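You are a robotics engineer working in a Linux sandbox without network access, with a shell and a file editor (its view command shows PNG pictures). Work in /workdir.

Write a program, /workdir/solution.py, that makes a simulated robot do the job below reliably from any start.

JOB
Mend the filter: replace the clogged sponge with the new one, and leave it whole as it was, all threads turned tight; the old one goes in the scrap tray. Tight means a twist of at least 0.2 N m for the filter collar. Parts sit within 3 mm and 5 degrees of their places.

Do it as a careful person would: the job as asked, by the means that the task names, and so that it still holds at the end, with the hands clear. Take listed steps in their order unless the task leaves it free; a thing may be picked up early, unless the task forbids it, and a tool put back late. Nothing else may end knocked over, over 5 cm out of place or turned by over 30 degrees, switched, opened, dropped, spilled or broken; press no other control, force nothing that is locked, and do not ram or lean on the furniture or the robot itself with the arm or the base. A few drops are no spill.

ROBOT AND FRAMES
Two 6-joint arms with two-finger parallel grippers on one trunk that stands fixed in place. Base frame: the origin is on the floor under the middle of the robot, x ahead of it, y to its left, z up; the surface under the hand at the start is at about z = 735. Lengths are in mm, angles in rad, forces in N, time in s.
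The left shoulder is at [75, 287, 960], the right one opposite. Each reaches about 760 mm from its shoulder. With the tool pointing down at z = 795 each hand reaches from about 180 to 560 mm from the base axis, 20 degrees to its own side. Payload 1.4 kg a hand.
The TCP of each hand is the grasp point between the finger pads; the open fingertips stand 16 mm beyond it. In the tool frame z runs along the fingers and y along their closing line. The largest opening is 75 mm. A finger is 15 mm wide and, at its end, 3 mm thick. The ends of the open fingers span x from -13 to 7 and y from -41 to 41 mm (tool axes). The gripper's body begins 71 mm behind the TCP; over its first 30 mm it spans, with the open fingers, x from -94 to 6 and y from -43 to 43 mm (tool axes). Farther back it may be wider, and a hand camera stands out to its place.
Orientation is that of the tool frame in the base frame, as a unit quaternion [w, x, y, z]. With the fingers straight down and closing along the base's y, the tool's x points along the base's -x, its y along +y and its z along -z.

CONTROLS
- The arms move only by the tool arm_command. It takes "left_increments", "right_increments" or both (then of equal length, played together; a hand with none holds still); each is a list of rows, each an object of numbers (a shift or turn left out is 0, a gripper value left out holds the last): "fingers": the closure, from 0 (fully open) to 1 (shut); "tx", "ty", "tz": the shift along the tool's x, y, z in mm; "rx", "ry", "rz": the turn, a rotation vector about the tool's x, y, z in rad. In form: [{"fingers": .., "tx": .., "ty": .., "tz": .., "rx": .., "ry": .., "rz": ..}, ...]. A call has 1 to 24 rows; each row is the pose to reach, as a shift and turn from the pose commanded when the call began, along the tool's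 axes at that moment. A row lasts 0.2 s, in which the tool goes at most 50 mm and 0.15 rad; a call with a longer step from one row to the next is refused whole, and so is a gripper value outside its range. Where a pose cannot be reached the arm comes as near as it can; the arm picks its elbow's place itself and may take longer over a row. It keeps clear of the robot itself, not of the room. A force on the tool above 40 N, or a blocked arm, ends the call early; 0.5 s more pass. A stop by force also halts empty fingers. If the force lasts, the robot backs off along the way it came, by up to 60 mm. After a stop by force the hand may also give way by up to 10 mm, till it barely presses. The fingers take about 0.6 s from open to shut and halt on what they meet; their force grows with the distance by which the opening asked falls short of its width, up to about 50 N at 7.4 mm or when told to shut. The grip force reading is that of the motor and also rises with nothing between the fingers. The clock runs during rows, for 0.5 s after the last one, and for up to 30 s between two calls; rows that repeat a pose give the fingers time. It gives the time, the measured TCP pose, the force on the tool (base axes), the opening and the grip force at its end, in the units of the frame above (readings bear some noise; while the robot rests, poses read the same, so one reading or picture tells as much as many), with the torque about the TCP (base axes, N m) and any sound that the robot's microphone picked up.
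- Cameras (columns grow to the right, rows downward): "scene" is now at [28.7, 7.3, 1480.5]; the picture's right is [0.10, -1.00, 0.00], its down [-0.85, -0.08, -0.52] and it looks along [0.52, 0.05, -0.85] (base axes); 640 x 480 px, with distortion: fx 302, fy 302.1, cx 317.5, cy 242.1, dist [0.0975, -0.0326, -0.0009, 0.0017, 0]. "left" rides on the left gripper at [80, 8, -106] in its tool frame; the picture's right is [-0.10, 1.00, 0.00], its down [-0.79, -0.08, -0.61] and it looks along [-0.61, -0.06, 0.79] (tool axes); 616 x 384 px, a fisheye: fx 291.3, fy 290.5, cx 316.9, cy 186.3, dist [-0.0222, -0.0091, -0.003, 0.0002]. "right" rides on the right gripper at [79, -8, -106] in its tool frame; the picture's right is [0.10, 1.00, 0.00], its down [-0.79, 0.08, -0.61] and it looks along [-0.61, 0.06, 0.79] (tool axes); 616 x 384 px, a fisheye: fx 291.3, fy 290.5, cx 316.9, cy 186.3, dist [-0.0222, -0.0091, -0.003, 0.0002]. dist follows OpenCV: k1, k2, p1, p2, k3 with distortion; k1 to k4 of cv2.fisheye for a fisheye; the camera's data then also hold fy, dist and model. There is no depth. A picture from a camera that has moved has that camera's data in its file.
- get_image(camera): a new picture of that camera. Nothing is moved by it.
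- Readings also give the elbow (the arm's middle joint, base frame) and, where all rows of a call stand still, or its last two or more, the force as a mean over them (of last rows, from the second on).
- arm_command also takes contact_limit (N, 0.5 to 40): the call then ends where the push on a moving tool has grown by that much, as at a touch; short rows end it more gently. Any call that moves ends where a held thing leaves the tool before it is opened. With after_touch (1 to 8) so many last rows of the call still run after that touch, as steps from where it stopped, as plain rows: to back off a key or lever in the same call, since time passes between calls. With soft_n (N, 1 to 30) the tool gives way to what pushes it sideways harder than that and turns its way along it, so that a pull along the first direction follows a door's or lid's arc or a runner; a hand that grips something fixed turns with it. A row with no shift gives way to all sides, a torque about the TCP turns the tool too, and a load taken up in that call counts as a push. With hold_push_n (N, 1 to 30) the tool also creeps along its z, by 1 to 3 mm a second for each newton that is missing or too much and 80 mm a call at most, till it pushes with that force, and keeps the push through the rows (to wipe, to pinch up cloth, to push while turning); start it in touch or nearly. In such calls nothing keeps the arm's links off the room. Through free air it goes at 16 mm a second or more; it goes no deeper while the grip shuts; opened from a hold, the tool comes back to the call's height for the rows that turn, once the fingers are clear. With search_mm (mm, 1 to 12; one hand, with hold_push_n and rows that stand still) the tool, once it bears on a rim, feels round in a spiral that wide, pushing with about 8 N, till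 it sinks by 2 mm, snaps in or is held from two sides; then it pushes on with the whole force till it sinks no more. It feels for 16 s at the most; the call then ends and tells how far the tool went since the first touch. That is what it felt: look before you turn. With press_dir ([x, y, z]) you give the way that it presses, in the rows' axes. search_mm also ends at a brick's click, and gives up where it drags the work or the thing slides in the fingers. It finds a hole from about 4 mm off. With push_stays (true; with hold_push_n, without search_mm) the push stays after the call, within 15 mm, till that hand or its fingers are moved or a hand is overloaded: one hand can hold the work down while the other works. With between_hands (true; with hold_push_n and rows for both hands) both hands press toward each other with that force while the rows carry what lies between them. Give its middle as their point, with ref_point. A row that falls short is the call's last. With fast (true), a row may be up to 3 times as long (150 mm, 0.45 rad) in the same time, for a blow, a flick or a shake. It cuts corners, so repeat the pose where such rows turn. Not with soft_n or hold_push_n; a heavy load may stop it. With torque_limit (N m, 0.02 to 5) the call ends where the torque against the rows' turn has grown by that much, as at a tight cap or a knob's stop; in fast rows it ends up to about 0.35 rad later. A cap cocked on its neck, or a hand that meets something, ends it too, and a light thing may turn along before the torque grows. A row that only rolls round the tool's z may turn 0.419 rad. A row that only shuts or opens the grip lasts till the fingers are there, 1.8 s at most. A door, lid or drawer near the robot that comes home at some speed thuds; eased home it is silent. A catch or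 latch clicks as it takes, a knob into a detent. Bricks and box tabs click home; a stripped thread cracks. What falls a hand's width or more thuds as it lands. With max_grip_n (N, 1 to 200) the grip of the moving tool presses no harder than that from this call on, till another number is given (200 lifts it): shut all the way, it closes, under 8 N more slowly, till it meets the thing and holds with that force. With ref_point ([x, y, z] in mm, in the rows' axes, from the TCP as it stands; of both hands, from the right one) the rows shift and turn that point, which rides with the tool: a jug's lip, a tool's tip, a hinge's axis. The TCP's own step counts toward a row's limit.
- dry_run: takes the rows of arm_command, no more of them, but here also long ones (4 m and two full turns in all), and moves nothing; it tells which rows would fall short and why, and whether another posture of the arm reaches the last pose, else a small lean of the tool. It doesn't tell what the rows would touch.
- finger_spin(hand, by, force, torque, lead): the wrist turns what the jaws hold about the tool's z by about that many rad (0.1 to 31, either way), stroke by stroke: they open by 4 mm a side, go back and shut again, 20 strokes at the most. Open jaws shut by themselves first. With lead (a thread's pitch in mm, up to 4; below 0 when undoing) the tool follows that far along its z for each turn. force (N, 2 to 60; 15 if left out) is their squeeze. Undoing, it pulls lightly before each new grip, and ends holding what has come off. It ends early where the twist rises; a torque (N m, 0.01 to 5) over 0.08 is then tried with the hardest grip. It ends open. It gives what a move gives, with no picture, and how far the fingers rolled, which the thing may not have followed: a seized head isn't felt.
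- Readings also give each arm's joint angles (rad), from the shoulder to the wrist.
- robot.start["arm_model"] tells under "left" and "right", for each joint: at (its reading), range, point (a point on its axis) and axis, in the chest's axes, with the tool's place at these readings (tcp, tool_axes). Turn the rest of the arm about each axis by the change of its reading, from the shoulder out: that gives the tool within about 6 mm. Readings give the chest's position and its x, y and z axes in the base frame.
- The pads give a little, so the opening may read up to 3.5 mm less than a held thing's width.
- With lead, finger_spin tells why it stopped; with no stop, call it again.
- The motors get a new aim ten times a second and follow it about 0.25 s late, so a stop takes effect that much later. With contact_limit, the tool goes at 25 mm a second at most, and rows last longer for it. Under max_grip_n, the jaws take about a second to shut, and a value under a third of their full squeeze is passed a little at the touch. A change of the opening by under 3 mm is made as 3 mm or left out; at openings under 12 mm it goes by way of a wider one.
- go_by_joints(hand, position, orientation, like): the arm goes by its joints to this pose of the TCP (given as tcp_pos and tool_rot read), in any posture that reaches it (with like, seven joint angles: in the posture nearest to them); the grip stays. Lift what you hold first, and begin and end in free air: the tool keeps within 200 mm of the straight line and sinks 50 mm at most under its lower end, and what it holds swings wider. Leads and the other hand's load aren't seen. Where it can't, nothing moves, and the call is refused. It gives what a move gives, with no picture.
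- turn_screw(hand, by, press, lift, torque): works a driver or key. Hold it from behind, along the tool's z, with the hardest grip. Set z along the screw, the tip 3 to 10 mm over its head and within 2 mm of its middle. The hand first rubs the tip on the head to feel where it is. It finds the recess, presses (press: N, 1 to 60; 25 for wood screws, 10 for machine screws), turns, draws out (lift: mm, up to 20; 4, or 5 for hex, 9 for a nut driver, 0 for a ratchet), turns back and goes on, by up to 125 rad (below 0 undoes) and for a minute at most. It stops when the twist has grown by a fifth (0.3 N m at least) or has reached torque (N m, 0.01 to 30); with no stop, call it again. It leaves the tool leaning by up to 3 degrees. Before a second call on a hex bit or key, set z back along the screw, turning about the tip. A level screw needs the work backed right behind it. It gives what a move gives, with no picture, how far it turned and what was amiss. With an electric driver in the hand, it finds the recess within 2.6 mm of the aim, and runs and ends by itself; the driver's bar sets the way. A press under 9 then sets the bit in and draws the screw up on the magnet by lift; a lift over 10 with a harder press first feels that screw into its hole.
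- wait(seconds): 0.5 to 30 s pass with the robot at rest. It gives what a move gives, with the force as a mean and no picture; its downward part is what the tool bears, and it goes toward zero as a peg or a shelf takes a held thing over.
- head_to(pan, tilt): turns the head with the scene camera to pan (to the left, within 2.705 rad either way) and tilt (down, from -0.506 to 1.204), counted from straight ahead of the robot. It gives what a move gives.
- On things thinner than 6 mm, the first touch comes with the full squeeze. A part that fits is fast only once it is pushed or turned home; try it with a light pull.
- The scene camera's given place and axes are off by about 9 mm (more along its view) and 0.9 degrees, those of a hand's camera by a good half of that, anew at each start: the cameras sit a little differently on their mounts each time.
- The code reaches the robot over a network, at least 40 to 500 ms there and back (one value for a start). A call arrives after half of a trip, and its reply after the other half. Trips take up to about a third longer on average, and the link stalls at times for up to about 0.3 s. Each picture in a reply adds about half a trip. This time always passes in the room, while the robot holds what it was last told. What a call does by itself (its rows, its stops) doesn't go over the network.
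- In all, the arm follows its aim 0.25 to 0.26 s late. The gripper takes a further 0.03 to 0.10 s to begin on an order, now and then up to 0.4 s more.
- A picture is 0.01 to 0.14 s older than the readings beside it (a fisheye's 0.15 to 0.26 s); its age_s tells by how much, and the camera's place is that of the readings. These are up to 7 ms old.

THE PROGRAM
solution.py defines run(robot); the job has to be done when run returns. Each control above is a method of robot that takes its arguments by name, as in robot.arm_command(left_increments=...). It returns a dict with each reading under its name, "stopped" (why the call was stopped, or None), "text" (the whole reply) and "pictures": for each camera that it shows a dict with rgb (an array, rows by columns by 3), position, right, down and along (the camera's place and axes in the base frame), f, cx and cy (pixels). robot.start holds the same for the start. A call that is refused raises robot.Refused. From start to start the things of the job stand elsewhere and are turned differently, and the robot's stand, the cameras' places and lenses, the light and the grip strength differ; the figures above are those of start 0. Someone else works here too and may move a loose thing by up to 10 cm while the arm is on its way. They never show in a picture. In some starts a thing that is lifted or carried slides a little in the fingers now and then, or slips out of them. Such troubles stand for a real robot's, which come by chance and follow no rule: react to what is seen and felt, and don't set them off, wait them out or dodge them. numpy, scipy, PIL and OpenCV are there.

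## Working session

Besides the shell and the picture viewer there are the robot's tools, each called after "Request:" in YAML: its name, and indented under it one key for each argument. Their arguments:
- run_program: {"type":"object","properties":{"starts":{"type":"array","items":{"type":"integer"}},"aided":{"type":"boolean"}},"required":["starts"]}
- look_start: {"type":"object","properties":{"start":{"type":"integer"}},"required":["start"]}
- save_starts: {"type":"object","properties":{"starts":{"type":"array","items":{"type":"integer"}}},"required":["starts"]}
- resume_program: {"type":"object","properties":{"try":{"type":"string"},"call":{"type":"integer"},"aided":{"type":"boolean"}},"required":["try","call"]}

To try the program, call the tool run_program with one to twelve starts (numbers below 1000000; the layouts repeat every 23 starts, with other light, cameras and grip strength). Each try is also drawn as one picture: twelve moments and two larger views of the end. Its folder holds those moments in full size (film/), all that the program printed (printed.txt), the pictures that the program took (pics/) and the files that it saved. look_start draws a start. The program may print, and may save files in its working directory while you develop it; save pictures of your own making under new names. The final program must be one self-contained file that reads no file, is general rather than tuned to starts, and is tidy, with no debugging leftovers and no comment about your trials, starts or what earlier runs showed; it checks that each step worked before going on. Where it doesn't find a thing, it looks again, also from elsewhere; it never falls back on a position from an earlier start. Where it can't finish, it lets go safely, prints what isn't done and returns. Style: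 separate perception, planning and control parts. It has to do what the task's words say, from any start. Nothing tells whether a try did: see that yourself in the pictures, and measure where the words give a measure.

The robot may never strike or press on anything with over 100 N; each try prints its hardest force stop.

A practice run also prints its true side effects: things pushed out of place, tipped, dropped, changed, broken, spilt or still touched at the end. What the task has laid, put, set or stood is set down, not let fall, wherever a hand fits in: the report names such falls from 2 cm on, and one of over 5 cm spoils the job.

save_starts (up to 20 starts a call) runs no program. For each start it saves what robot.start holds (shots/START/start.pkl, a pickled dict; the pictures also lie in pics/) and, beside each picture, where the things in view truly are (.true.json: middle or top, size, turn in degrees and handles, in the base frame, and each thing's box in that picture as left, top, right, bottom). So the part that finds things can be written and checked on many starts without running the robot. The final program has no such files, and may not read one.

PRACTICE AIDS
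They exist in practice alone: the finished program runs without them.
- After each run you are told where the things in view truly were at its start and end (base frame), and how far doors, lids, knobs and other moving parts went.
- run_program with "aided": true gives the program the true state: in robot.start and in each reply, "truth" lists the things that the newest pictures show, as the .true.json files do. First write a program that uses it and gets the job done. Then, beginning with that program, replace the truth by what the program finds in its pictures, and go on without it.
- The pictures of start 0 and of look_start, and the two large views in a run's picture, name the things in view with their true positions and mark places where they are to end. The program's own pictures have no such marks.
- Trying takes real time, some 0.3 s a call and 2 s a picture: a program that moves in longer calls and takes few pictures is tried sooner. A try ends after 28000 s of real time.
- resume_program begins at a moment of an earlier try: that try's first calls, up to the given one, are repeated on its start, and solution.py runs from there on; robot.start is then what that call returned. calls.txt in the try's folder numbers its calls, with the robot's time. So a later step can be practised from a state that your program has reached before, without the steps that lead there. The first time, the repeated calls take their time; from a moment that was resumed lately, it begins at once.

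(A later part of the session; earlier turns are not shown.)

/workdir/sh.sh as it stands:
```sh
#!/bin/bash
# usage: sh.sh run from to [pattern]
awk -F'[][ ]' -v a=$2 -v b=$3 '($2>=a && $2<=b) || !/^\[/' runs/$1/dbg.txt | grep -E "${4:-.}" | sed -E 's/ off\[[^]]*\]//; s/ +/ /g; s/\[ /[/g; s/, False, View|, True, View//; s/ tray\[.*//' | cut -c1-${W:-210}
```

View /workdir/tmp/m.png

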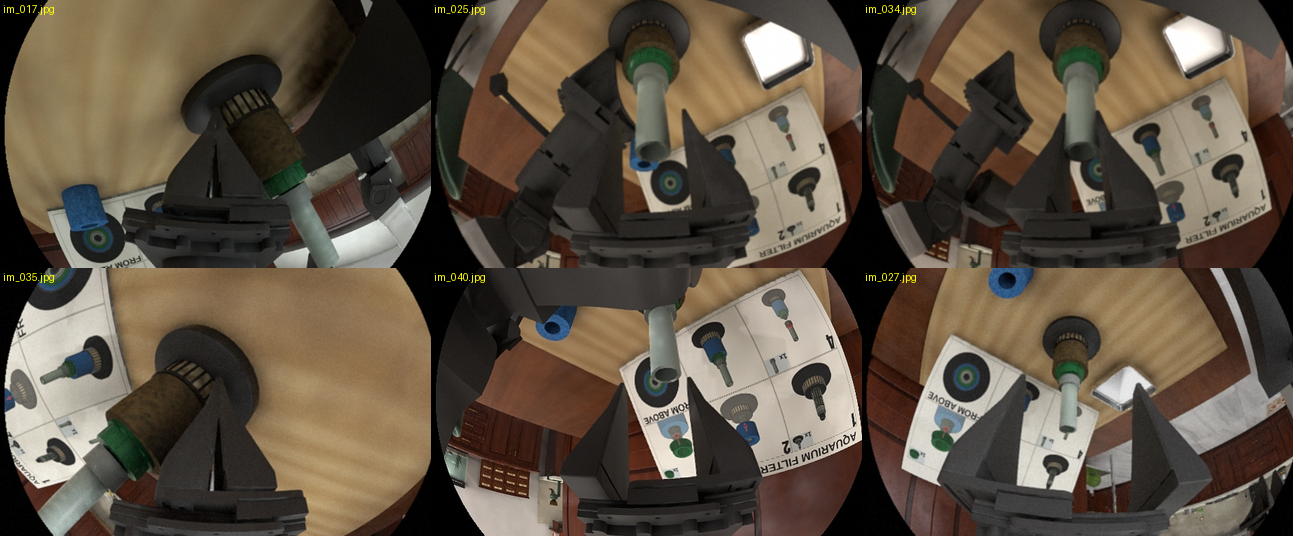

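```bash
cd /workdir && awk '/fit_new_sponge/{f=1} f' runs/021_start51/dbg.txt | sed -E 's/ +/ /g; s/\[ /[/g' | cut -c1-230 | head -24; echo; W=230 ./sh.sh 021_start48 12 16;  W=230 ./sh.sh 021_start48 175 197 "held|load_h|TROU|TEXT|level|retr"; echo; W=230 ./sh.sh 021_start46 136 160 "held|load_h|TROU|TEXT|level|retr|clasp|settle"
```

```text
[154 326s] fit_new_sponge()
[154 326s] search(new sponge)
[156 330s] = spot(View, new sponge) False Body([179. -472.1 765.6]/[-1. 57.3] m0.38 q0.31) -> None
[159 339s] = spot(View, new sponge) True Body([173.5 -455.6 743.9]/[0. 1.6] m0.73 q0.68) -> [173.6 -455.4 744. ]/[0. 0.]
[159 339s] = transfer(new sponge, (0.25, 0.40, 0.55, 0.70, 0.85, 0.10)) None
[159 339s] inspect(right, new sponge)
[163 353s] = sight(right, new sponge, 135.00) ok Body([167.3 -456.6 745.8]/[0. 0.3] m0.73 q0.63) -> [173.6 -455.4 745.1] sh[9. 3.3] new[169,-448,769]y60t0
[163 353s] = transfer(new sponge, (0.25, 0.40, 0.55, 0.70, 0.85, 0.10)) (right, [-3.5 0. 36. ]/[22.3 0. ])
[163 353s] take(right, new sponge, [-3.5 0. 36. ]/[22.3 0. ])
[165 361s] TEXT ["right hand out of reach, approached as far as the arm can: row 9 (row 9: the arm would meet the robot's body; short by 5.0 mm and 0.035 rad)"]
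[165 361s] TROUBLE in take : a pose was out of reach
[165 361s] recover()
[167 364s] fit_new_sponge()
[167 364s] = transfer(new sponge, (0.25, 0.40, 0.55, 0.70, 0.85, 0.10)) (right, [-3.5 0. 36. ]/[22.3 0. ])
[167 364s] inspect(right, new sponge)
[170 372s] = sight(right, new sponge, 135.00) ok Body([174.6 -454.5 745.2]/[-0.2 0.3] m0.70 q0.63) -> [173.6 -455.4 744.8] sh[8.4 1.8] new[169,-448,769]y60t0
[170 372s] = transfer(new sponge, (0.25, 0.40, 0.55, 0.70, 0.85, 0.10)) None
[170 372s] rearrange(new sponge)
[170 372s] = rearrangement(new sponge) (right, [-2. 0. 36.]/[-24.9 -0. ], [173.6 -455.4 744.8]/[0. 0.], [265.1 -377.9 744. ]/[0. 0.])
[170 372s] inspect(right, new sponge)
[172 376s] = sight(right, new sponge, 135.00) ok Body([173.5 -455. 745.3]/[-0.1 0.3] m0.70 q0.63) -> [173.6 -455.4 744.9] sh[8.8 0.8] new[169,-448,769]y60t0
[172 376s] take(right, new sponge, [-2. 0. 36.]/[-24.9 -0. ], [173.6 -455.4 744.9]/[0. 0.])
[173 379s] TEXT ["right hand out of reach, approached as far as the arm can: row 9 (row 9: the arm would meet the robot's body; short by 3.0 mm and 0.017 rad)"]
[173 379s] TROUBLE in take : a pose was out of reach

[12 31s] = sight(left, filter, 30.00) ok Body([367.2 -79.6 749.8]/[-0.3 1.3] m0.69 q0.74) -> [367.9 -75.1 746.4] sh[29.1 9.5] foot[335,-82,805]y-124t0
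[14 34s] = sight(left, filter, 20.00) ok Body([368.3 -75.1 746.8]/[-0. 0.5] m0.73 q0.68) -> [367.9 -75.1 745.1] sh[28.6 10.2] foot[335,-82,805]y-124t0
[15 36s] TEXT ["left hand out of reach, approached as far as the arm can: row 1 (row 1: the arm would meet the robot's body; short by 7.0 mm and 0.035 rad)"]
[15 36s] TROUBLE in settle : a pose was out of reach
[15 36s] recover()
[175 385s] held new sponge w 53.3 q0.88 [-0.3 0.4 0.4]/[0.3 -0.4] rel[-11.6 4.4 174.7] true[-13. 5. 174.] new[327,-84,918]y103t1
[179 392s] held new sponge w 53.3 q0.88 [-0.3 0.4 0.2]/[0.2 -0.5] rel[0.4 1.7 153. ] true[-1. 2. 153.] new[339,-87,897]y103t1
[183 399s] held new sponge w 53.3 q0.88 [-0.1 0.4 -0. ]/[0.3 -0.4] rel[-2.4 -0.6 150.4] true[-3. 0. 150.] new[337,-89,894]y103t1
[187 406s] held new sponge w 53.3 q0.88 [0. 0.4 0. ]/[-0.1 -0.4] rel[-0.9 -1.1 150.1] true[-1. 0. 150.] new[339,-89,894]y102t1
[189 410s] held new sponge w 53.3 q0.88 [-0.7 0.4 -0.1]/[0.8 -0.4] rel[0.5 0.8 122.9] true[1. 1. 123.] new[341,-88,867]y102t1
[189 410s] = load_height(right) 97.8 r [362.8 -81.3 904.3] F[-2.5 -2.7 -0.6] T[4 0 8] w53.3 g0.5 foot[340,-89,805]y-111t0 new[341,-88,867]y102t1
[191 415s] TROUBLE in thread_on : the new sponge slipped out of the fingers
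[195 421s] retrieve(new sponge)

[137 293s] = settle([439.7 46.4 820.1]/[11.8 -7.9], 1.50) err [0.1 -0.1 -1.5] 0.005
[141 299s] = settle([438.1 44.8 819.6]/[11.8 -7.9], 1.50) err [-0.5 -2.2 0.7] 0.006
[143 302s] TEXT ['stopped in row 2 (left hand): the held thing left the tool; the commanded pose is now the measured one']
[143 302s] = clasp(left, clogged sponge) l [438. 44.3 820.7] F[1. -0.7 0.9] T[-1 9 -3] w53.0 g1.4
[145 306s] TROUBLE in take : the clogged sponge slipped out of the fingers
[148 309s] retrieve(clogged sponge)
[150 311s] level clogged sponge 40.18 m0.76 q0.78 [-0.3 0.2 40.2] foot[420,53,805]y-49t0 clogged[420,54,809]y-66t0
[160 331s] = settle([425.5 52.5 820.5]/[11.7 -7.9], 1.50) err [1.1 -0.4 0.2] 0.007
```

```bash
cd /workdir && for s in 57 60; do awk '/fit_tube/{f=1} f' runs/021_start$s/dbg.txt | grep -E "held|load_h|TROU|TEXT|level|bear|lifts" | sed -E 's/ +/ /g; s/\[ /[/g; s/ (new|collar|clogged)\[[^ ]*//g' | cut -c1-200 | head -20; echo; done;  awk '/fit_collar/{f=1} f' runs/021_start66/dbg.txt | grep -E "held|load_h|TROU|TEXT|level|bear|lifts|clasp" | sed -E 's/ +/ /g; s/\[ /[/g' | cut -c1-200 | head -16
```

```text
[394 808s] held lift tube w 20.0 q0.76 [-0.3 0.3 -0.2]/[-0.5 -0.8] rel[-130.5 -83.3 92. ] true[-136. -74. 93.] tube[309,-19,837]y153t1
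[396 811s] held lift tube w 20.0 q0.79 [-0.8 -0.3 -2.7]/[-0.9 -0.1] rel[-0.6 4.7 200.7] true[-4. 6. 201.] tube[441,61,945]y173t2
[400 818s] held lift tube w 20.0 q0.81 [-0.9 -0.2 -2.4]/[-1. -0.2] rel[0.3 -0.6 171.2] true[-3. 1. 171.] tube[442,56,915]y172t1
[402 821s] held lift tube w 20.0 q0.81 [-0.2 -0.2 0.6]/[-0.6 0. ] rel[-2.4 1.1 161.3] true[-5. 2. 165.] tube[440,57,909]y172t0
[402 821s] = load_height(left) 119.0 l [447.2 59. 937.2] F[-1.1 1.4 4.5] T[-6 6 -1] w20.0 g55.7 foot[445,55,805]y-112t0 tube[440,57,909]y172t0
[404 826s] held lift tube w 20.0 q0.80 [-0.1 -0.2 0.3]/[-0.2 0. ] rel[1.4 -1. 156.7] true[0. -1. 158.] tube[445,54,902]y172t1
[404 826s] = load_height(left) 113.9 l [451.8 56.2 931.9] F[-0.2 1.4 1. ] T[-3 0 -1] w20.0 g56.3 foot[445,55,805]y-111t0 tube[445,54,902]y172t1
[404 826s] = load_height(left) 113.9 l [451.8 56.2 931.9] F[-0.2 1.4 1. ] T[-3 0 -1] w20.0 g56.3 foot[445,55,805]y-111t0 tube[445,54,902]y172t1
[405 828s] = bear(list, [-0. -0. -8.]) l [452.2 55.6 923.8] F[0.1 0. 7.4] T[-5 4 -3] w20.0 g56.5 foot[445,55,805]y-111t0 tube[445,54,896]y172t1
[406 829s] = bear(list, [-0. -0. -14.]) l [452.3 55.8 922.5] F[5.5 -4. 15.5] T[-2 9 2] w20.0 g56.3 foot[445,55,805]y-111t0 tube[445,54,896]y172t1
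[407 830s] = bear(list, [-0. -0. -20.]) l [452.6 56.8 921.2] F[-0.1 0.9 17.2] T[0 10 4] w20.0 g55.9 foot[445,55,805]y-111t0 tube[445,54,895]y172t1
[408 832s] TEXT ['heard: snap']
[408 832s] = bear(list, [-0. -0. -26.]) l [451.3 56.7 918. ] F[1.1 0.2 24.5] T[-35 -8 -2] w20.0 g56.4 foot[445,55,805]y-111t0 tube[445,54,895]y172t1
[409 833s] = bear(list, [-0. -0. -32.]) l [451.4 56.8 916.9] F[2. -1.5 28.5] T[-33 -7 2] w20.0 g56.4 foot[445,55,805]y-111t0 tube[445,54,895]y172t1
[411 834s] held lift tube w 20.0 q0.81 [0.1 -0.3 0.3]/[-0.3 0.2] rel[2.1 -0.6 148.4] true[0. -1. 151.] tube[445,54,895]y172t1
[411 834s] lifts_foot(left, lift tube, [-2. 0. 72.8]/[8. 0.])
[414 838s] = lifts_foot True l [453.2 55.8 924.2] F[-0.7 0.1 0. ] T[-15 -12 -1] w20.0 g55.6 foot[445,55,805]y-111t0 tube[446,54,895]y173t1
[417 842s] TEXT ['left hand out of reach, approached as far as the arm can: row 5 (row 5: joint 4 at its end (1 is at the shoulder); short by 5.0 mm and 0.0 rad)']
[417 842s] TROUBLE in fit_tube : a pose was out of reach
[435 870s] held lift tube w 20.0 q0.79 [1.5 -0.1 -1.3]/[-1.4 -0. ] rel[-5. 4.3 176.3] true[4. -3. 151.] tube[440,58,919]y173t3

[305 669s] held lift tube w 19.8 q0.73 [-2.8 0.2 -1.8]/[1.2 0.3] rel[-157.8 99.1 100.6] true[-172. 79. 98.] tube[273,-14,842]y-53t1
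[307 673s] held lift tube w 19.8 q0.60 [-7.1 -0.6 1.7]/[7.8 1.9] rel[-4.6 -6.9 201.1] true[-8. -11. 199.] tube[437,-104,943]y-80t2
[311 681s] held lift tube w 19.8 q0.55 [-2.5 -1.4 2.7]/[2.9 3. ] rel[-1.5 0.5 168. ] true[-5. -2. 165.] tube[440,-95,909]y-79t8
[315 688s] held lift tube w 19.8 q0.67 [4.5 -0.2 -4.8]/[-5.1 1.3] rel[0.4 1. 172.1] true[-2. -1. 166.] tube[443,-94,910]y-80t12
[319 696s] held lift tube w 19.8 q0.56 [-1.4 -0.3 1.7]/[2.9 1.2] rel[2.2 0.8 167.3] true[-1. -2. 167.] tube[444,-95,911]y-80t6
[321 699s] held lift tube w 19.8 q0.63 [0.1 -0.3 -0.3]/[0.4 1.6] rel[0.8 0.4 167.7] true[-4. -3. 165.] tube[441,-96,909]y-79t10
[321 699s] = load_height(right) 124.4 r [407.3 -94.4 937.2] F[0.7 -0.2 5.1] T[-11 18 -5] w19.8 g53.7 foot[445,-93,805]y169t0 tube[441,-96,909]y-79t10
[323 704s] held lift tube w 19.8 q0.64 [0.5 -0.3 -0.6]/[-0.5 1.6] rel[-0.1 1.9 167.5] true[-4. -4. 165.] tube[441,-97,909]y-79t10
[323 704s] = load_height(right) 123.9 r [406. -93.3 937.2] F[0.6 -0.7 3. ] T[-8 4 2] w19.8 g53.3 foot[445,-93,805]y169t0 tube[441,-97,909]y-79t10
[325 710s] held lift tube w 19.8 q0.62 [-0.8 -0.5 0.8]/[1.3 1.9] rel[0.7 2.3 167.2] true[-3. -3. 165.] tube[442,-96,909]y-79t10
[325 710s] = load_height(right) 125.0 r [407. -92.8 937.6] F[2.2 0.6 3.6] T[-5 4 -1] w19.8 g53.1 foot[445,-93,805]y169t0 tube[442,-96,909]y-79t10
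[325 710s] = load_height(right) 125.0 r [407. -92.8 937.6] F[2.2 0.6 3.6] T[-5 4 -1] w19.8 g53.1 foot[445,-93,805]y169t0 tube[442,-96,909]y-79t10
[326 712s] = bear(list, [-0. -0. -8.]) r [406.3 -93. 935.9] F[3.5 1.9 13.8] T[-18 21 -1] w19.8 g53.0 foot[445,-93,805]y169t0 tube[442,-96,909]y-79t10
[327 713s] = bear(list, [-0. -0. -14.]) r [405.8 -93.2 934.4] F[1.7 0. 18.2] T[-18 18 -3] w19.8 g53.1 foot[445,-93,805]y169t0 tube[442,-96,909]y-79t10
[328 714s] = bear(list, [-0. -0. -20.]) r [405.2 -93.4 932.8] F[-1. -0.4 21.5] T[-13 11 -4] w19.8 g52.6 foot[445,-93,805]y169t0 tube[442,-96,909]y-79t10
[329 716s] = bear(list, [-0. -0. -26.]) r [403.3 -94.3 926.3] F[-0.5 -1.6 26. ] T[-11 9 -6] w19.8 g53.4 foot[445,-93,805]y169t0 tube[442,-96,909]y-79t10
[330 717s] = bear(list, [-0. -0. -32.]) r [402.8 -95.3 924.9] F[1.2 -0.6 32.5] T[-15 13 -3] w19.8 g52.9 foot[445,-93,805]y169t0 tube[442,-96,909]y-79t10
[332 719s] held lift tube w 19.8 q0.63 [0.6 -0.3 -0.7]/[-0.5 1.7] rel[0.5 2.2 167.4] true[-3. -3. 165.] tube[442,-96,909]y-79t10
[332 719s] lifts_foot(right, lift tube, [-9.2 0. 68.7]/[18.9 0. ])
[334 721s] = lifts_foot False r [409.5 -91.7 949.7] F[-0.3 0.8 -0.4] T[2 -3 -7] w19.8 g53.3 foot[445,-93,805]y169t0 tube[445,-95,921]y-79t11

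[207 407s] TEXT ['stopped in row 1 (right hand): the force on the tool passed its limit at 40 N (the readings are from after the stop); the commanded pose is now the measured one']
[207 407s] TROUBLE in clasp : stopped in row 1 (right hand): the force on the tool passed its limit at 40 N (the readings are from after the stop); the commanded pose is now the measured one
[223 438s] = clasp(left, collar) l [255.6 -92.1 763.8] F[-1.4 1.9 0.6] T[-2 -8 0] w43.2 g56.9
[225 441s] held collar w 43.2 q0.86 [1.2 -0.1 0.5]/[-0.7 -0.1] rel[-141. -115.7 53. ] true[-148. -116. 53.] collar[259,-107,797]y10t1
[227 446s] held collar w 43.2 q0.60 [1.7 -0.1 -2.9]/[6.4 -0.6] rel[-11.3 -2.8 159.6] true[-11. -4. 160.] collar[396,5,904]y120t2
[230 451s] held collar w 43.2 q0.62 [1.2 -0.3 -1. ]/[-0.1 0.4] rel[1.7 1.9 134.1] true[0. 0. 138.] collar[407,9,882]y121t7
[234 458s] held collar w 43.2 q0.62 [0.4 -0.3 -0.3]/[-0.3 0.8] rel[1. -0.5 135.3] true[-1. -4. 140.] collar[406,5,884]y121t7
[236 461s] held collar w 43.2 q0.62 [0.1 -0.3 -0. ]/[-0. 0.7] rel[0.8 0. 133.8] true[-2. -3. 139.] collar[405,6,883]y122t7
[238 465s] held collar w 43.2 q0.61 [-0.4 -0.2 0.1]/[-0.1 0.3] rel[1.9 -0.8 110. ] true[-1. -4. 115.] collar[406,5,859]y121t7
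[238 465s] = load_height(left) 102.9 l [389.7 9.4 869.7] F[4.1 -4.6 6.1] T[4 5 3] w43.2 g57.1 foot[407,9,805]y-51t0 collar[406,5,859]y121t7
[240 470s] held collar w 43.2 q0.61 [-0.3 -0.2 0.2]/[0.1 0.9] rel[2. -2. 110.6] true[-1. -5. 115.] collar[406,4,859]y121t7
[240 470s] = load_height(left) 103.7 l [390.1 8.5 870.2] F[2.1 -2.5 1.3] T[4 -4 4] w43.2 g56.7 foot[407,9,805]y-51t0 collar[406,4,859]y121t7
[242 475s] held collar w 43.2 q0.61 [-0.4 -0.3 0.3]/[0.2 0.9] rel[1.9 -2.2 110.9] true[-1. -5. 115.] collar[406,4,859]y121t8
[242 475s] = load_height(left) 104.0 l [390. 8.6 870.1] F[0.3 0. 1.2] T[-2 0 -4] w43.2 g57.2 foot[407,9,805]y-51t0 collar[406,4,859]y121t8
[242 475s] TROUBLE in thread_on : the collar catches on the post
[246 480s] held collar w 43.2 q0.61 [0.7 -0.4 -0.2]/[0.5 0.8] rel[2.8 -2.8 157.8] true[0. -5. 162.] collar[407,3,906]y121t8
```

```bash
cd /workdir; ls; wc -l src/*; cat build.py; cat ed.py; cat sh.sh
```

```text
__pycache__
an1.py
an10.py
an11.py
an2.py
an3.py
an4.py
an5.py
an6.py
an7.py
an8.py
an9.py
build.py
dev.py
devlib.py
e1.py
e2.py
ed.py
exp1.py
expbase.py
harness.py
kin.py
lg.py
mock.py
mont.py
old
pics
py
runs
sh.sh
shapefit.py
shots
solution.py
src
start0
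tmp
x1.py
z.py
   140 src/a_geometry.py
   316 src/b_vision.py
    90 src/c_gripper.py
   234 src/d_parts.py
   397 src/e_planning.py
   256 src/f_arm.py
   331 src/g_handling.py
   420 src/h_job.py
  2184 total
"""build.py final | dev [extra.py ...] [@run:step]"""
import glob,sys,pickle,zlib,base64
src=''.join(open(f).read() for f in sorted(glob.glob('/workdir/src/[a-y]_*.py')))
mode=sys.argv[1] if len(sys.argv)>1 else 'dev'
if mode!='final':
    src+='\n\n'+open('/workdir/harness.py').read()
    for extra in sys.argv[2:]:
        if extra[0]=='@':
            run,step=extra[1:].split(':'); n,blob=pickle.load(open(f'/workdir/runs/{run}/snaps.pkl','rb'))[step]
            src+=f'\nSNAP=({step!r},{n},{base64.b64encode(zlib.compress(blob))!r})\n'; print('resume',run,'call',n)
        else: src+='\n'+open(extra).read()
open('/workdir/solution.py','w').write(src)
print(mode,len(src.split('\n')),'lines')
def sub(f,a,b,n=1):
    p='/workdir/src/'+f if '/' not in f else f
    s=open(p).read(); assert s.count(a)>=1,(f,a[:60]); assert n==0 or s.count(a)==n,(f,a[:60],s.count(a))
    open(p,'w').write(s.replace(a,b))
def cut(f,a,z,b):
    p='/workdir/src/'+f if '/' not in f else f
    s=open(p).read(); i=s.index(a); j=s.index(z,i+1) if z else len(s)
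    open(p,'w').write(s[:i]+b+s[j:])
#!/bin/bash
# usage: sh.sh run from to [pattern]
awk -F'[][ ]' -v a=$2 -v b=$3 '($2>=a && $2<=b) || !/^\[/' runs/$1/dbg.txt | grep -E "${4:-.}" | sed -E 's/ off\[[^]]*\]//; s/ +/ /g; s/\[ /[/g; s/, False, View|, True, View//; s/ tray\[.*//' | cut -c1-${W:-210}
```

```bash
cd /workdir; cat src/a_*.py src/b_*.py
```

```text
"""Mends the aquarium filter: swaps its clogged sponge for the new one and puts it together again."""

import itertools
import re

import cv2
import numpy as np
from scipy.ndimage import gaussian_filter1d, uniform_filter1d
from scipy.spatial import ConvexHull
from scipy.spatial.distance import cdist
from scipy.spatial.transform import Rotation

# =============================================================================
# Geometry
# =============================================================================

UP = np.array([0.0, 0.0, 1.0])


def unit(v):
    v = np.asarray(v, float)
    return v / (np.linalg.norm(v, axis=-1, keepdims=True) + 1e-12)


def norm(v):
    return float(np.linalg.norm(v))


def turn(vector):
    return cv2.Rodrigues(np.array(vector, float))[0]


def rotvec(matrix):
    return Rotation.from_matrix(matrix).as_rotvec()


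def angle_between(a, b):
    return float(np.arctan2(norm(np.cross(a, b)), np.dot(a, b)))


def swing(a, b):
    """The smallest rotation that takes direction a to direction b."""
    return turn(unit(np.cross(a, b)) * angle_between(a, b))


def heading(yaw):
    return np.array([np.cos(yaw), np.sin(yaw), 0.0])


def bearing(v):
    return float(np.arctan2(v[1], v[0]))


def level(v):
    """The horizontal part of v."""
    return np.asarray(v, float) * (1, 1, 0)


def plane_grid(half_x, half_y, step):
    x, y = np.meshgrid(np.arange(-(half_x // step), half_x // step + 1), np.arange(-(half_y // step), half_y // step + 1))
    return step * np.column_stack([x.ravel(), y.ravel(), np.zeros(x.size)])


class Pose:
    """A rigid frame: origin p, and axes as the columns of R."""

    def __init__(self, p=(0.0, 0.0, 0.0), R=None):
        self.p = np.array(p, float)
        self.R = np.eye(3) if R is None else np.array(R, float)

    @staticmethod
    def along(p, axis):
        return Pose(p, swing(UP, unit(axis)))

    @staticmethod
    def upright(p, yaw=0.0):
        return Pose(p, turn(UP * yaw))

    @property
    def axis(self):
        return self.R[:, 2]

    @property
    def standing(self):
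        return self.axis[2] > 0.9

    def __mul__(self, other):
        return Pose(self.p + self.R @ other.p, self.R @ other.R)

    def inverse(self):
        return Pose(-self.R.T @ self.p, self.R.T)

    def apply(self, points):
        return np.asarray(points, float) @ self.R.T + self.p

    def local(self, points):
        return (np.asarray(points, float) - self.p) @ self.R

    def shifted(self, offset):
        return Pose(self.p + offset, self.R)

    def raised(self, height):
        """The frame moved along its own z."""
        return self.shifted(self.axis * height)

    def turned(self, rotation, about):
        return Pose(about + rotation @ (self.p - about), rotation @ self.R)

    def laid_on(self, other):
        """The frame moved onto another one's origin and z axis, with as little spin as can be."""
        return Pose(other.p, swing(self.axis, other.axis) @ self.R)

    def toward(self, other, share):
        return Pose(self.p + share * (other.p - self.p), self.R @ turn(share * rotvec(self.R.T @ other.R)))

    def gap(self, other):
        """Distance (mm) and angle (rad) to another pose."""
        return norm(other.p - self.p), norm(rotvec(self.R.T @ other.R))


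def box_distance(local, half):
    """Distance from points to a box round the origin; below zero inside it."""
    out = np.abs(local) - half
    return np.linalg.norm(np.maximum(out, 0), axis=1) + np.minimum(out.max(axis=1), 0)


class Box:
    """A solid that can hide things from a camera and be in an arm's way."""

    def __init__(self, pose, half):
        self.pose, self.half = pose, np.array(half, float)

    def hits(self, origin, rays):
        start, local = self.pose.local(origin), rays @ self.pose.R + 1e-9
        ends = np.array([(side * self.half - start) / local for side in (-1, 1)])
        enter, leave = ends.min(axis=0).max(axis=1), ends.max(axis=0).min(axis=1)
        return np.where((enter <= leave) & (enter > 0), enter, np.inf), None

    def distance(self, points):
        return box_distance(self.pose.local(points), self.half)


# =============================================================================
# Perception: pictures, colours and outline fitting
# =============================================================================

# Mean and spread of (red/green, blue/green, brightness) in logs, after balancing on the work board.
COLOURS = {
    "board": ((0.18, -0.32, -0.05), (0.04, 0.07, 0.25)),
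    "green": ((-0.70, -0.45, -0.55), (0.30, 0.20, 0.45)),
    "blue": ((-0.56, 0.37, -0.45), (0.28, 0.15, 0.50)),
    "brown": ((0.19, -0.45, -0.85), (0.07, 0.14, 0.35)),
    "dark": ((0.02, -0.03, -1.05), (0.08, 0.10, 0.45)),
    "pale": ((-0.02, -0.09, -0.08), (0.055, 0.065, 0.35)),
}
CLUTTER = 0.04  # likelihood of a pixel being none of these
PROBE_DEPTH = 4.5  # colours are compared this far inside and outside an outline


class View:
    """A picture with its camera: projection both ways and per-pixel colour classes."""

    def __init__(self, picture, pose=None, gripper=None):
        self.rgb = np.asarray(picture["rgb"]).astype(np.float32)
        self.height, self.width = self.rgb.shape[:2]
        self.focal = np.array([picture["f"], picture.get("fy", picture["f"])], float)
        self.centre = np.array([picture["cx"], picture["cy"]], float)
        self.dist = np.asarray(picture.get("dist", np.zeros(5)), float)
        self.fisheye = picture.get("model") == "fisheye"
        axes = np.column_stack([picture["right"], picture["down"], picture["along"]])
        self.pose = pose or Pose(picture["position"], axes)
        self.gripper = gripper
        self._balance()
        self._shares = self._clear = None

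    def _balance(self):
        logs = np.log(cv2.GaussianBlur(self.rgb, (0, 0), 0.7) + 8.0)
        tone = np.dstack([logs[..., 0] - logs[..., 1], logs[..., 2] - logs[..., 1], logs[..., 1]])
        sample = tone[::3, ::3].reshape(-1, 3)
        board = np.array([0.19, -0.33, np.log(140.0)])
        for _ in range(6):
            near = (np.abs(sample - board) < (0.08, 0.09, 0.6)).all(axis=1)
            if near.sum() < 150:
                break
            board = np.median(sample[near], axis=0)
        self.tone = (tone - board + (0.18, -0.32, 0.0)).astype(np.float32)
        self.colour = (self.rgb / np.exp(board[2])).astype(np.float32)

    def share(self, name):
        """Per pixel, the probability that it shows this colour."""
        if self._shares is None:
            likely = {key: np.exp(-0.5 * (((self.tone - np.float32(mean)) / np.float32(spread)) ** 2).sum(axis=2))
                      for key, (mean, spread) in COLOURS.items()}
            total = sum(likely.values()) + CLUTTER
            self._shares = {key: (value / total).astype(np.float32) for key, value in likely.items()}
        return self._shares[name]

    def clear(self):
        """Per pixel, 1 where it shows the room and 0 on the gripper or the lens's border."""
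        if self._clear is None:
            grid = np.stack(np.meshgrid(np.arange(1.5, self.width, 4), np.arange(1.5, self.height, 4)), axis=-1)
            free = self.shows(grid, 0.0)
            if self.gripper:
                free &= np.isinf(self.gripper.hits(self.pose.p, self.rays(grid.reshape(-1, 2)))[0]).reshape(free.shape)
            self._clear = cv2.resize(free.astype(np.float32), (self.width, self.height))
        return self._clear

    def _bend(self, theta):
        k, t2 = self.dist, theta ** 2
        return theta * (1 + t2 * (k[0] + t2 * (k[1] + t2 * (k[2] + t2 * k[3]))))

    def _distort(self, xy):
        k1, k2, p1, p2, k3 = self.dist
        x, y = xy[..., 0], xy[..., 1]
        r2 = np.minimum(x * x + y * y, 3.0)
        gain = 1 + r2 * (k1 + r2 * (k2 + r2 * k3))
        return np.stack([x * gain + 2 * p1 * x * y + p2 * (r2 + 2 * x * x),
                         y * gain + p1 * (r2 + 2 * y * y) + 2 * p2 * x * y], axis=-1)

    def project(self, points):
        local = self.pose.local(points)
        if self.fisheye:
            radial = np.hypot(local[..., 0], local[..., 1]) + 1e-9
            theta = np.minimum(np.arctan2(radial, local[..., 2]), 1.5)
            flat = local[..., :2] * (self._bend(theta) / radial)[..., None]
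        else:
            flat = self._distort(local[..., :2] / np.maximum(local[..., 2:], 1.0))
        return flat * self.focal + self.centre

    def rays(self, pixels):
        flat = (np.asarray(pixels, float) - self.centre) / self.focal
        if self.fisheye:
            bent = np.linalg.norm(flat, axis=-1) + 1e-9
            theta = bent.copy()
            for _ in range(6):
                theta = np.minimum(theta + bent - self._bend(theta), 1.5)
            local = np.concatenate([flat * (np.sin(theta) / bent)[..., None], np.cos(theta)[..., None]], axis=-1)
        else:
            xy = flat.copy()
            for _ in range(8):
                xy += flat - self._distort(xy)
            local = unit(np.concatenate([xy, np.ones_like(xy[..., :1])], axis=-1))
        return local @ self.pose.R.T

    def open_to(self, points, solids):
        """For each point, whether none of the solids stands before it."""
        depth = np.linalg.norm(points - self.pose.p, axis=1)
        return np.all([depth > 0] + [solid.hits(self.pose.p, unit(points - self.pose.p))[0] > depth
                                     for solid in solids], axis=0)

    def shows(self, pixels, margin=4.0):
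        pixels = np.asarray(pixels)
        inside = ((pixels > margin) & (pixels < (self.width - 1 - margin, self.height - 1 - margin))).all(axis=-1)
        if self.fisheye:
            inside &= np.linalg.norm(pixels - self.centre, axis=-1) < 292 - margin
        return inside

    @staticmethod
    def sample(image, pixels):
        """The image at a table of pixels; zero outside it."""
        pixels = np.clip(pixels, -9, 9999).astype(np.float32)
        return np.concatenate([cv2.remap(image, part[..., 0], part[..., 1], cv2.INTER_LINEAR)
                               for part in np.array_split(pixels, len(pixels) // 30000 + 1)])


class Edges:
    """Edge evidence along the normals of a predicted outline; the normals point outward."""

    STEP = 0.5

    def __init__(self, view, pixels, normals, colours, reach):
        self.pixels, self.normals = pixels, normals
        pad = 8
        count = int(reach / self.STEP) + pad
        offsets = np.arange(-count, count + 1) * self.STEP
        lines = pixels[:, None] + normals[:, None] * offsets[None, :, None]
        tangents = normals[:, None, ::-1] * (1, -1)
        profile = sum(view.sample(view.colour, lines + shift * tangents) for shift in (-1.2, 0, 1.2)) / 3
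        slope = gaussian_filter1d(profile, 1.3, axis=1, order=1) / self.STEP
        level = uniform_filter1d(profile.mean(axis=2), 11, axis=1) + 0.3
        grey = slope.mean(axis=2, keepdims=True)
        strength = np.sqrt(grey[..., 0] ** 2 + 2.0 * ((slope - grey) ** 2).sum(axis=2)) / level
        own = np.zeros(strength.shape, np.float32)
        for name in set(colours):
            rows = colours == name
            own[rows] = view.sample(view.share(name), lines[rows])
        own = uniform_filter1d(own, 5, axis=1)
        inner, outer = np.roll(own, 5, axis=1), np.roll(own, -5, axis=1)
        before, after = np.roll(strength, 1, axis=1), np.roll(strength, -1, axis=1)
        peak = (strength >= before) & (strength > after)
        contrast = strength ** 2 / (strength ** 2 + 0.035 ** 2)
        weight = peak * contrast * (0.1 + 0.9 * inner) * (1.0 - 0.9 * outer)
        shift = 0.5 * (before - after) / np.minimum(before - 2 * strength + after, -1e-9)
        weight[:, :pad] = weight[:, -pad:] = 0
        best = np.argsort(-weight, axis=1)[:, :6]
        self.weight = np.take_along_axis(weight, best, axis=1)
        self.offset = offsets[best] + self.STEP * np.clip(np.take_along_axis(shift, best, axis=1), -1, 1)

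    def match(self, pixels, blur):
        """For the outline moved to these pixels: the way to its edges, and the belief in each."""
        at = ((pixels - self.pixels) * self.normals).sum(axis=-1)
        miss = self.offset - at[..., None]
        near = self.weight * np.exp(-0.5 * (miss / blur) ** 2)
        total = near.sum(axis=-1)
        return (near * miss).sum(axis=-1) / (total + 1e-9), total / (total + 0.12)


def cylinder_hits(origin, rays, radius, low, high):
    """Distance along each ray to an upright cylinder round the z axis (inf for a miss)."""
    a = rays[:, 0] ** 2 + rays[:, 1] ** 2 + 1e-12
    b = rays[:, 0] * origin[0] + rays[:, 1] * origin[1]
    root = b * b - a * (origin[0] ** 2 + origin[1] ** 2 - radius ** 2)
    half = np.sqrt(np.maximum(root, 0))
    rise = np.where(np.abs(rays[:, 2]) < 1e-9, 1e-9, rays[:, 2])
    t0, t1 = (low - origin[2]) / rise, (high - origin[2]) / rise
    enter = np.maximum((-b - half) / a, np.minimum(t0, t1))
    leave = np.minimum((-b + half) / a, np.maximum(t0, t1))
    return np.where((root > 0) & (enter <= leave) & (enter > 0), enter, np.inf)


class Body:
    """A stack of cylinders (radius, bottom, top, colour) on one axis, at a pose; it may be squashed along its y."""

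    def __init__(self, shape, pose, squash=1.0):
        self.shape, self.pose = list(shape), pose
        self.scale = np.array([1.0, squash, 1.0])
        self.match = 0.0  # how well its colours were found in a picture
        self.quality = 0.0  # how much of its outline was
        self.seen_height = 0.0  # the mean height of that outline

    @property
    def radius(self):
        return max(radius for radius, _, _, _ in self.shape)

    @property
    def height(self):
        return max(high for _, _, high, _ in self.shape)

    @property
    def middle(self):
        return self.pose.apply(UP * self.height / 2)

    def distance(self, points):
        local = self.pose.local(points)
        radial = np.hypot(local[:, 0], local[:, 1])
        return np.min([box_distance(np.column_stack([radial, local[:, 2] - (low + high) / 2]), (radius, (high - low) / 2))
                       for radius, low, high, _ in self.shape], axis=0)

    def hits(self, origin, rays):
        """Distance to the body along each ray, and the index of the cylinder that is met."""
        start, local = self.pose.local(origin) / self.scale, rays @ self.pose.R / self.scale
        depths = np.array([cylinder_hits(start, local, r, low, high) for r, low, high, _ in self.shape])
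        return depths.min(axis=0), depths.argmin(axis=0)

    def _contours(self, eye, spacing):
        """Rims and flanks as seen from eye: points, tangents, points inside and cylinder indices."""
        found = []
        for index, (radius, low, high, _) in enumerate(self.shape):
            angles = np.linspace(0, 2 * np.pi, max(12, int(2 * np.pi * radius / spacing)), endpoint=False)
            ring = np.column_stack([np.cos(angles), np.sin(angles), 0 * angles])
            facing = (ring[:, :2] * (eye[:2] - radius * ring[:, :2])).sum(axis=1) > 0
            for level, open_face in ((low, eye[2] < low), (high, eye[2] > high)):
                rim = ring[(facing != open_face) | (high - low < 0.5)]
                points = rim * radius + UP * level
                found.append((points, np.cross(UP, rim), 0.9 * rim * radius + UP * (0.9 * level + 0.05 * (low + high)),
                              np.full(len(rim), index)))
            distance = np.hypot(eye[0], eye[1])
            if distance > 1.1 * radius and high - low > spacing:
                levels = np.arange(low + spacing / 2, high, spacing)[:, None] * UP
                for side in (-1, 1):
                    flank = radius * heading(np.arctan2(eye[1], eye[0]) + side * np.arccos(radius / distance))
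                    found.append((levels + flank, 0 * levels + UP, levels + 0.9 * flank, np.full(len(levels), index)))
        return [np.concatenate(column) for column in zip(*found)]

    def outline(self, view, others=(), masked=True):
        """Visible colour borders: points in the body's frame, their image normals and inner colours."""
        eye = self.pose.local(view.pose.p)
        *vectors, index = self._contours(eye / self.scale, max(1.5, norm(eye) / 110))
        points, tangents, inside = np.array(vectors) * self.scale
        pixels = view.project(self.pose.apply(points))
        normals = unit(view.project(self.pose.apply(points + 0.1 * tangents)) - pixels)[:, ::-1] * (1, -1)
        normals *= np.sign(((pixels - view.project(self.pose.apply(inside))) * normals).sum(axis=1))[:, None]
        colours = np.array([part[3] for part in self.shape])
        depth = np.linalg.norm(points - eye, axis=1)
        inner_rays, outer_rays = view.rays(pixels - 1.5 * normals), view.rays(pixels + 1.5 * normals)
        inner_depth, inner = self.hits(view.pose.p, inner_rays)
        outer_depth, outer = self.hits(view.pose.p, outer_rays)
        keep = view.shows(pixels) & np.isfinite(inner_depth) & (inner == index)
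        keep &= np.isinf(outer_depth) | ((colours[outer] != colours[index]) & (outer_depth > depth - 4))
        gripper = view.gripper if masked else None
        for other in list(others) + ([gripper] if gripper else []):
            for rays in (inner_rays, outer_rays):
                keep &= other.hits(view.pose.p, rays)[0] > depth
        if gripper:
            keep &= (colours[index] != "dark") | np.isinf(gripper.hits(view.pose.p, outer_rays)[0])
        return points[keep], normals[keep], colours[index][keep]

    def seek(self, view, shifts, others=()):
        """Move the body by the one of these shifts that puts it best on its colours in the picture."""
        points, normals, colours = self.outline(view, masked=False)
        self.match = 0.0
        if len(points) < 12 or not len(shifts):
            return self
        thinned = slice(None, None, len(points) // 90 + 1)
        points, normals, colours = self.pose.apply(points[thinned]), normals[thinned], colours[thinned]
        pixels = view.project(points)
        outward = PROBE_DEPTH * unit(view.rays(pixels + normals) - view.rays(pixels))

        def own_colour(probes, rows):
            found = np.zeros(probes.shape[:2])
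            for name in set(colours[rows]):
                columns = colours[rows] == name
                found[:, columns] = view.sample(view.share(name), probes[:, columns])
            return found

        few = slice(None, None, 6)
        rough = view.project((points - outward)[few] + shifts[:, None])
        shifts = shifts[np.argsort(-(own_colour(rough, few) * view.sample(view.clear(), rough)).sum(axis=1))[:900]]
        inner, outer = (view.project(points + side * outward + shifts[:, None]) for side in (-1, 1))
        shown = view.sample(view.clear(), inner) * view.open_to(
            (points - outward + shifts[:, None]).reshape(-1, 3), others).reshape(inner.shape[:2])
        evidence = own_colour(inner, slice(None)) * (1 - 0.9 * own_colour(outer, slice(None)))
        score = (shown * evidence).sum(axis=1) / np.maximum(shown.sum(axis=1), 0.6 * len(points))
        self.pose, self.match = self.pose.shifted(shifts[score.argmax()]), float(score.max())
        return self

    def fit(self, view, slack, lean, others=()):
        """Move the body onto its outline in the picture.

        slack (mm) and lean (rad) tell how well its place and its axis are known beforehand.
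        """
        prior = self.pose
        middle = UP * np.mean([part[2] for part in self.shape])
        scale = view.focal[0] / norm(prior.apply(middle) - view.pose.p)
        reach = float(np.clip(2.0 * slack * scale, 5, 40))
        stiffness = np.diag([slack ** -2] * 3 + [lean ** -2] * 2)
        for blurs in ((reach / 2, reach / 3, reach / 4.5, 2.0), (2.0, 1.5, 1.2), (1.2, 1.0, 0.8)):
            points, normals, colours = self.outline(view, others)
            if len(points) < 12:
                self.quality = 0.0
                return self
            edges = Edges(view, view.project(self.pose.apply(points)), normals, colours, 2 * blurs[0] + 2)
            for blur in np.repeat(blurs, 3):
                placed, pivot = self.pose.apply(points), self.pose.apply(middle)
                pixels = view.project(placed)
                miss, belief = edges.match(pixels, blur)
                pull = np.column_stack([((view.project(placed + 0.1 * e) - pixels) * normals).sum(axis=1) / 0.1
                                        for e in np.eye(3)])
                tilts = self.pose.R[:, :2]
                jacobian = np.hstack([pull, np.cross(placed - pivot, pull) @ tilts])
                weighted = jacobian.T * belief / max(blur, 1.5) ** 2
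                off = np.r_[pivot - prior.apply(middle), np.cross(prior.axis, self.pose.axis) @ tilts]
                step = np.linalg.solve(weighted @ jacobian + stiffness, weighted @ miss - stiffness @ off)
                self.pose = self.pose.turned(turn(tilts @ step[3:]), pivot).shifted(step[:3])
        self.quality, self.seen_height = float(np.sum(belief) / max(len(points), 30)), float(points[:, 2].mean())
        return self
```

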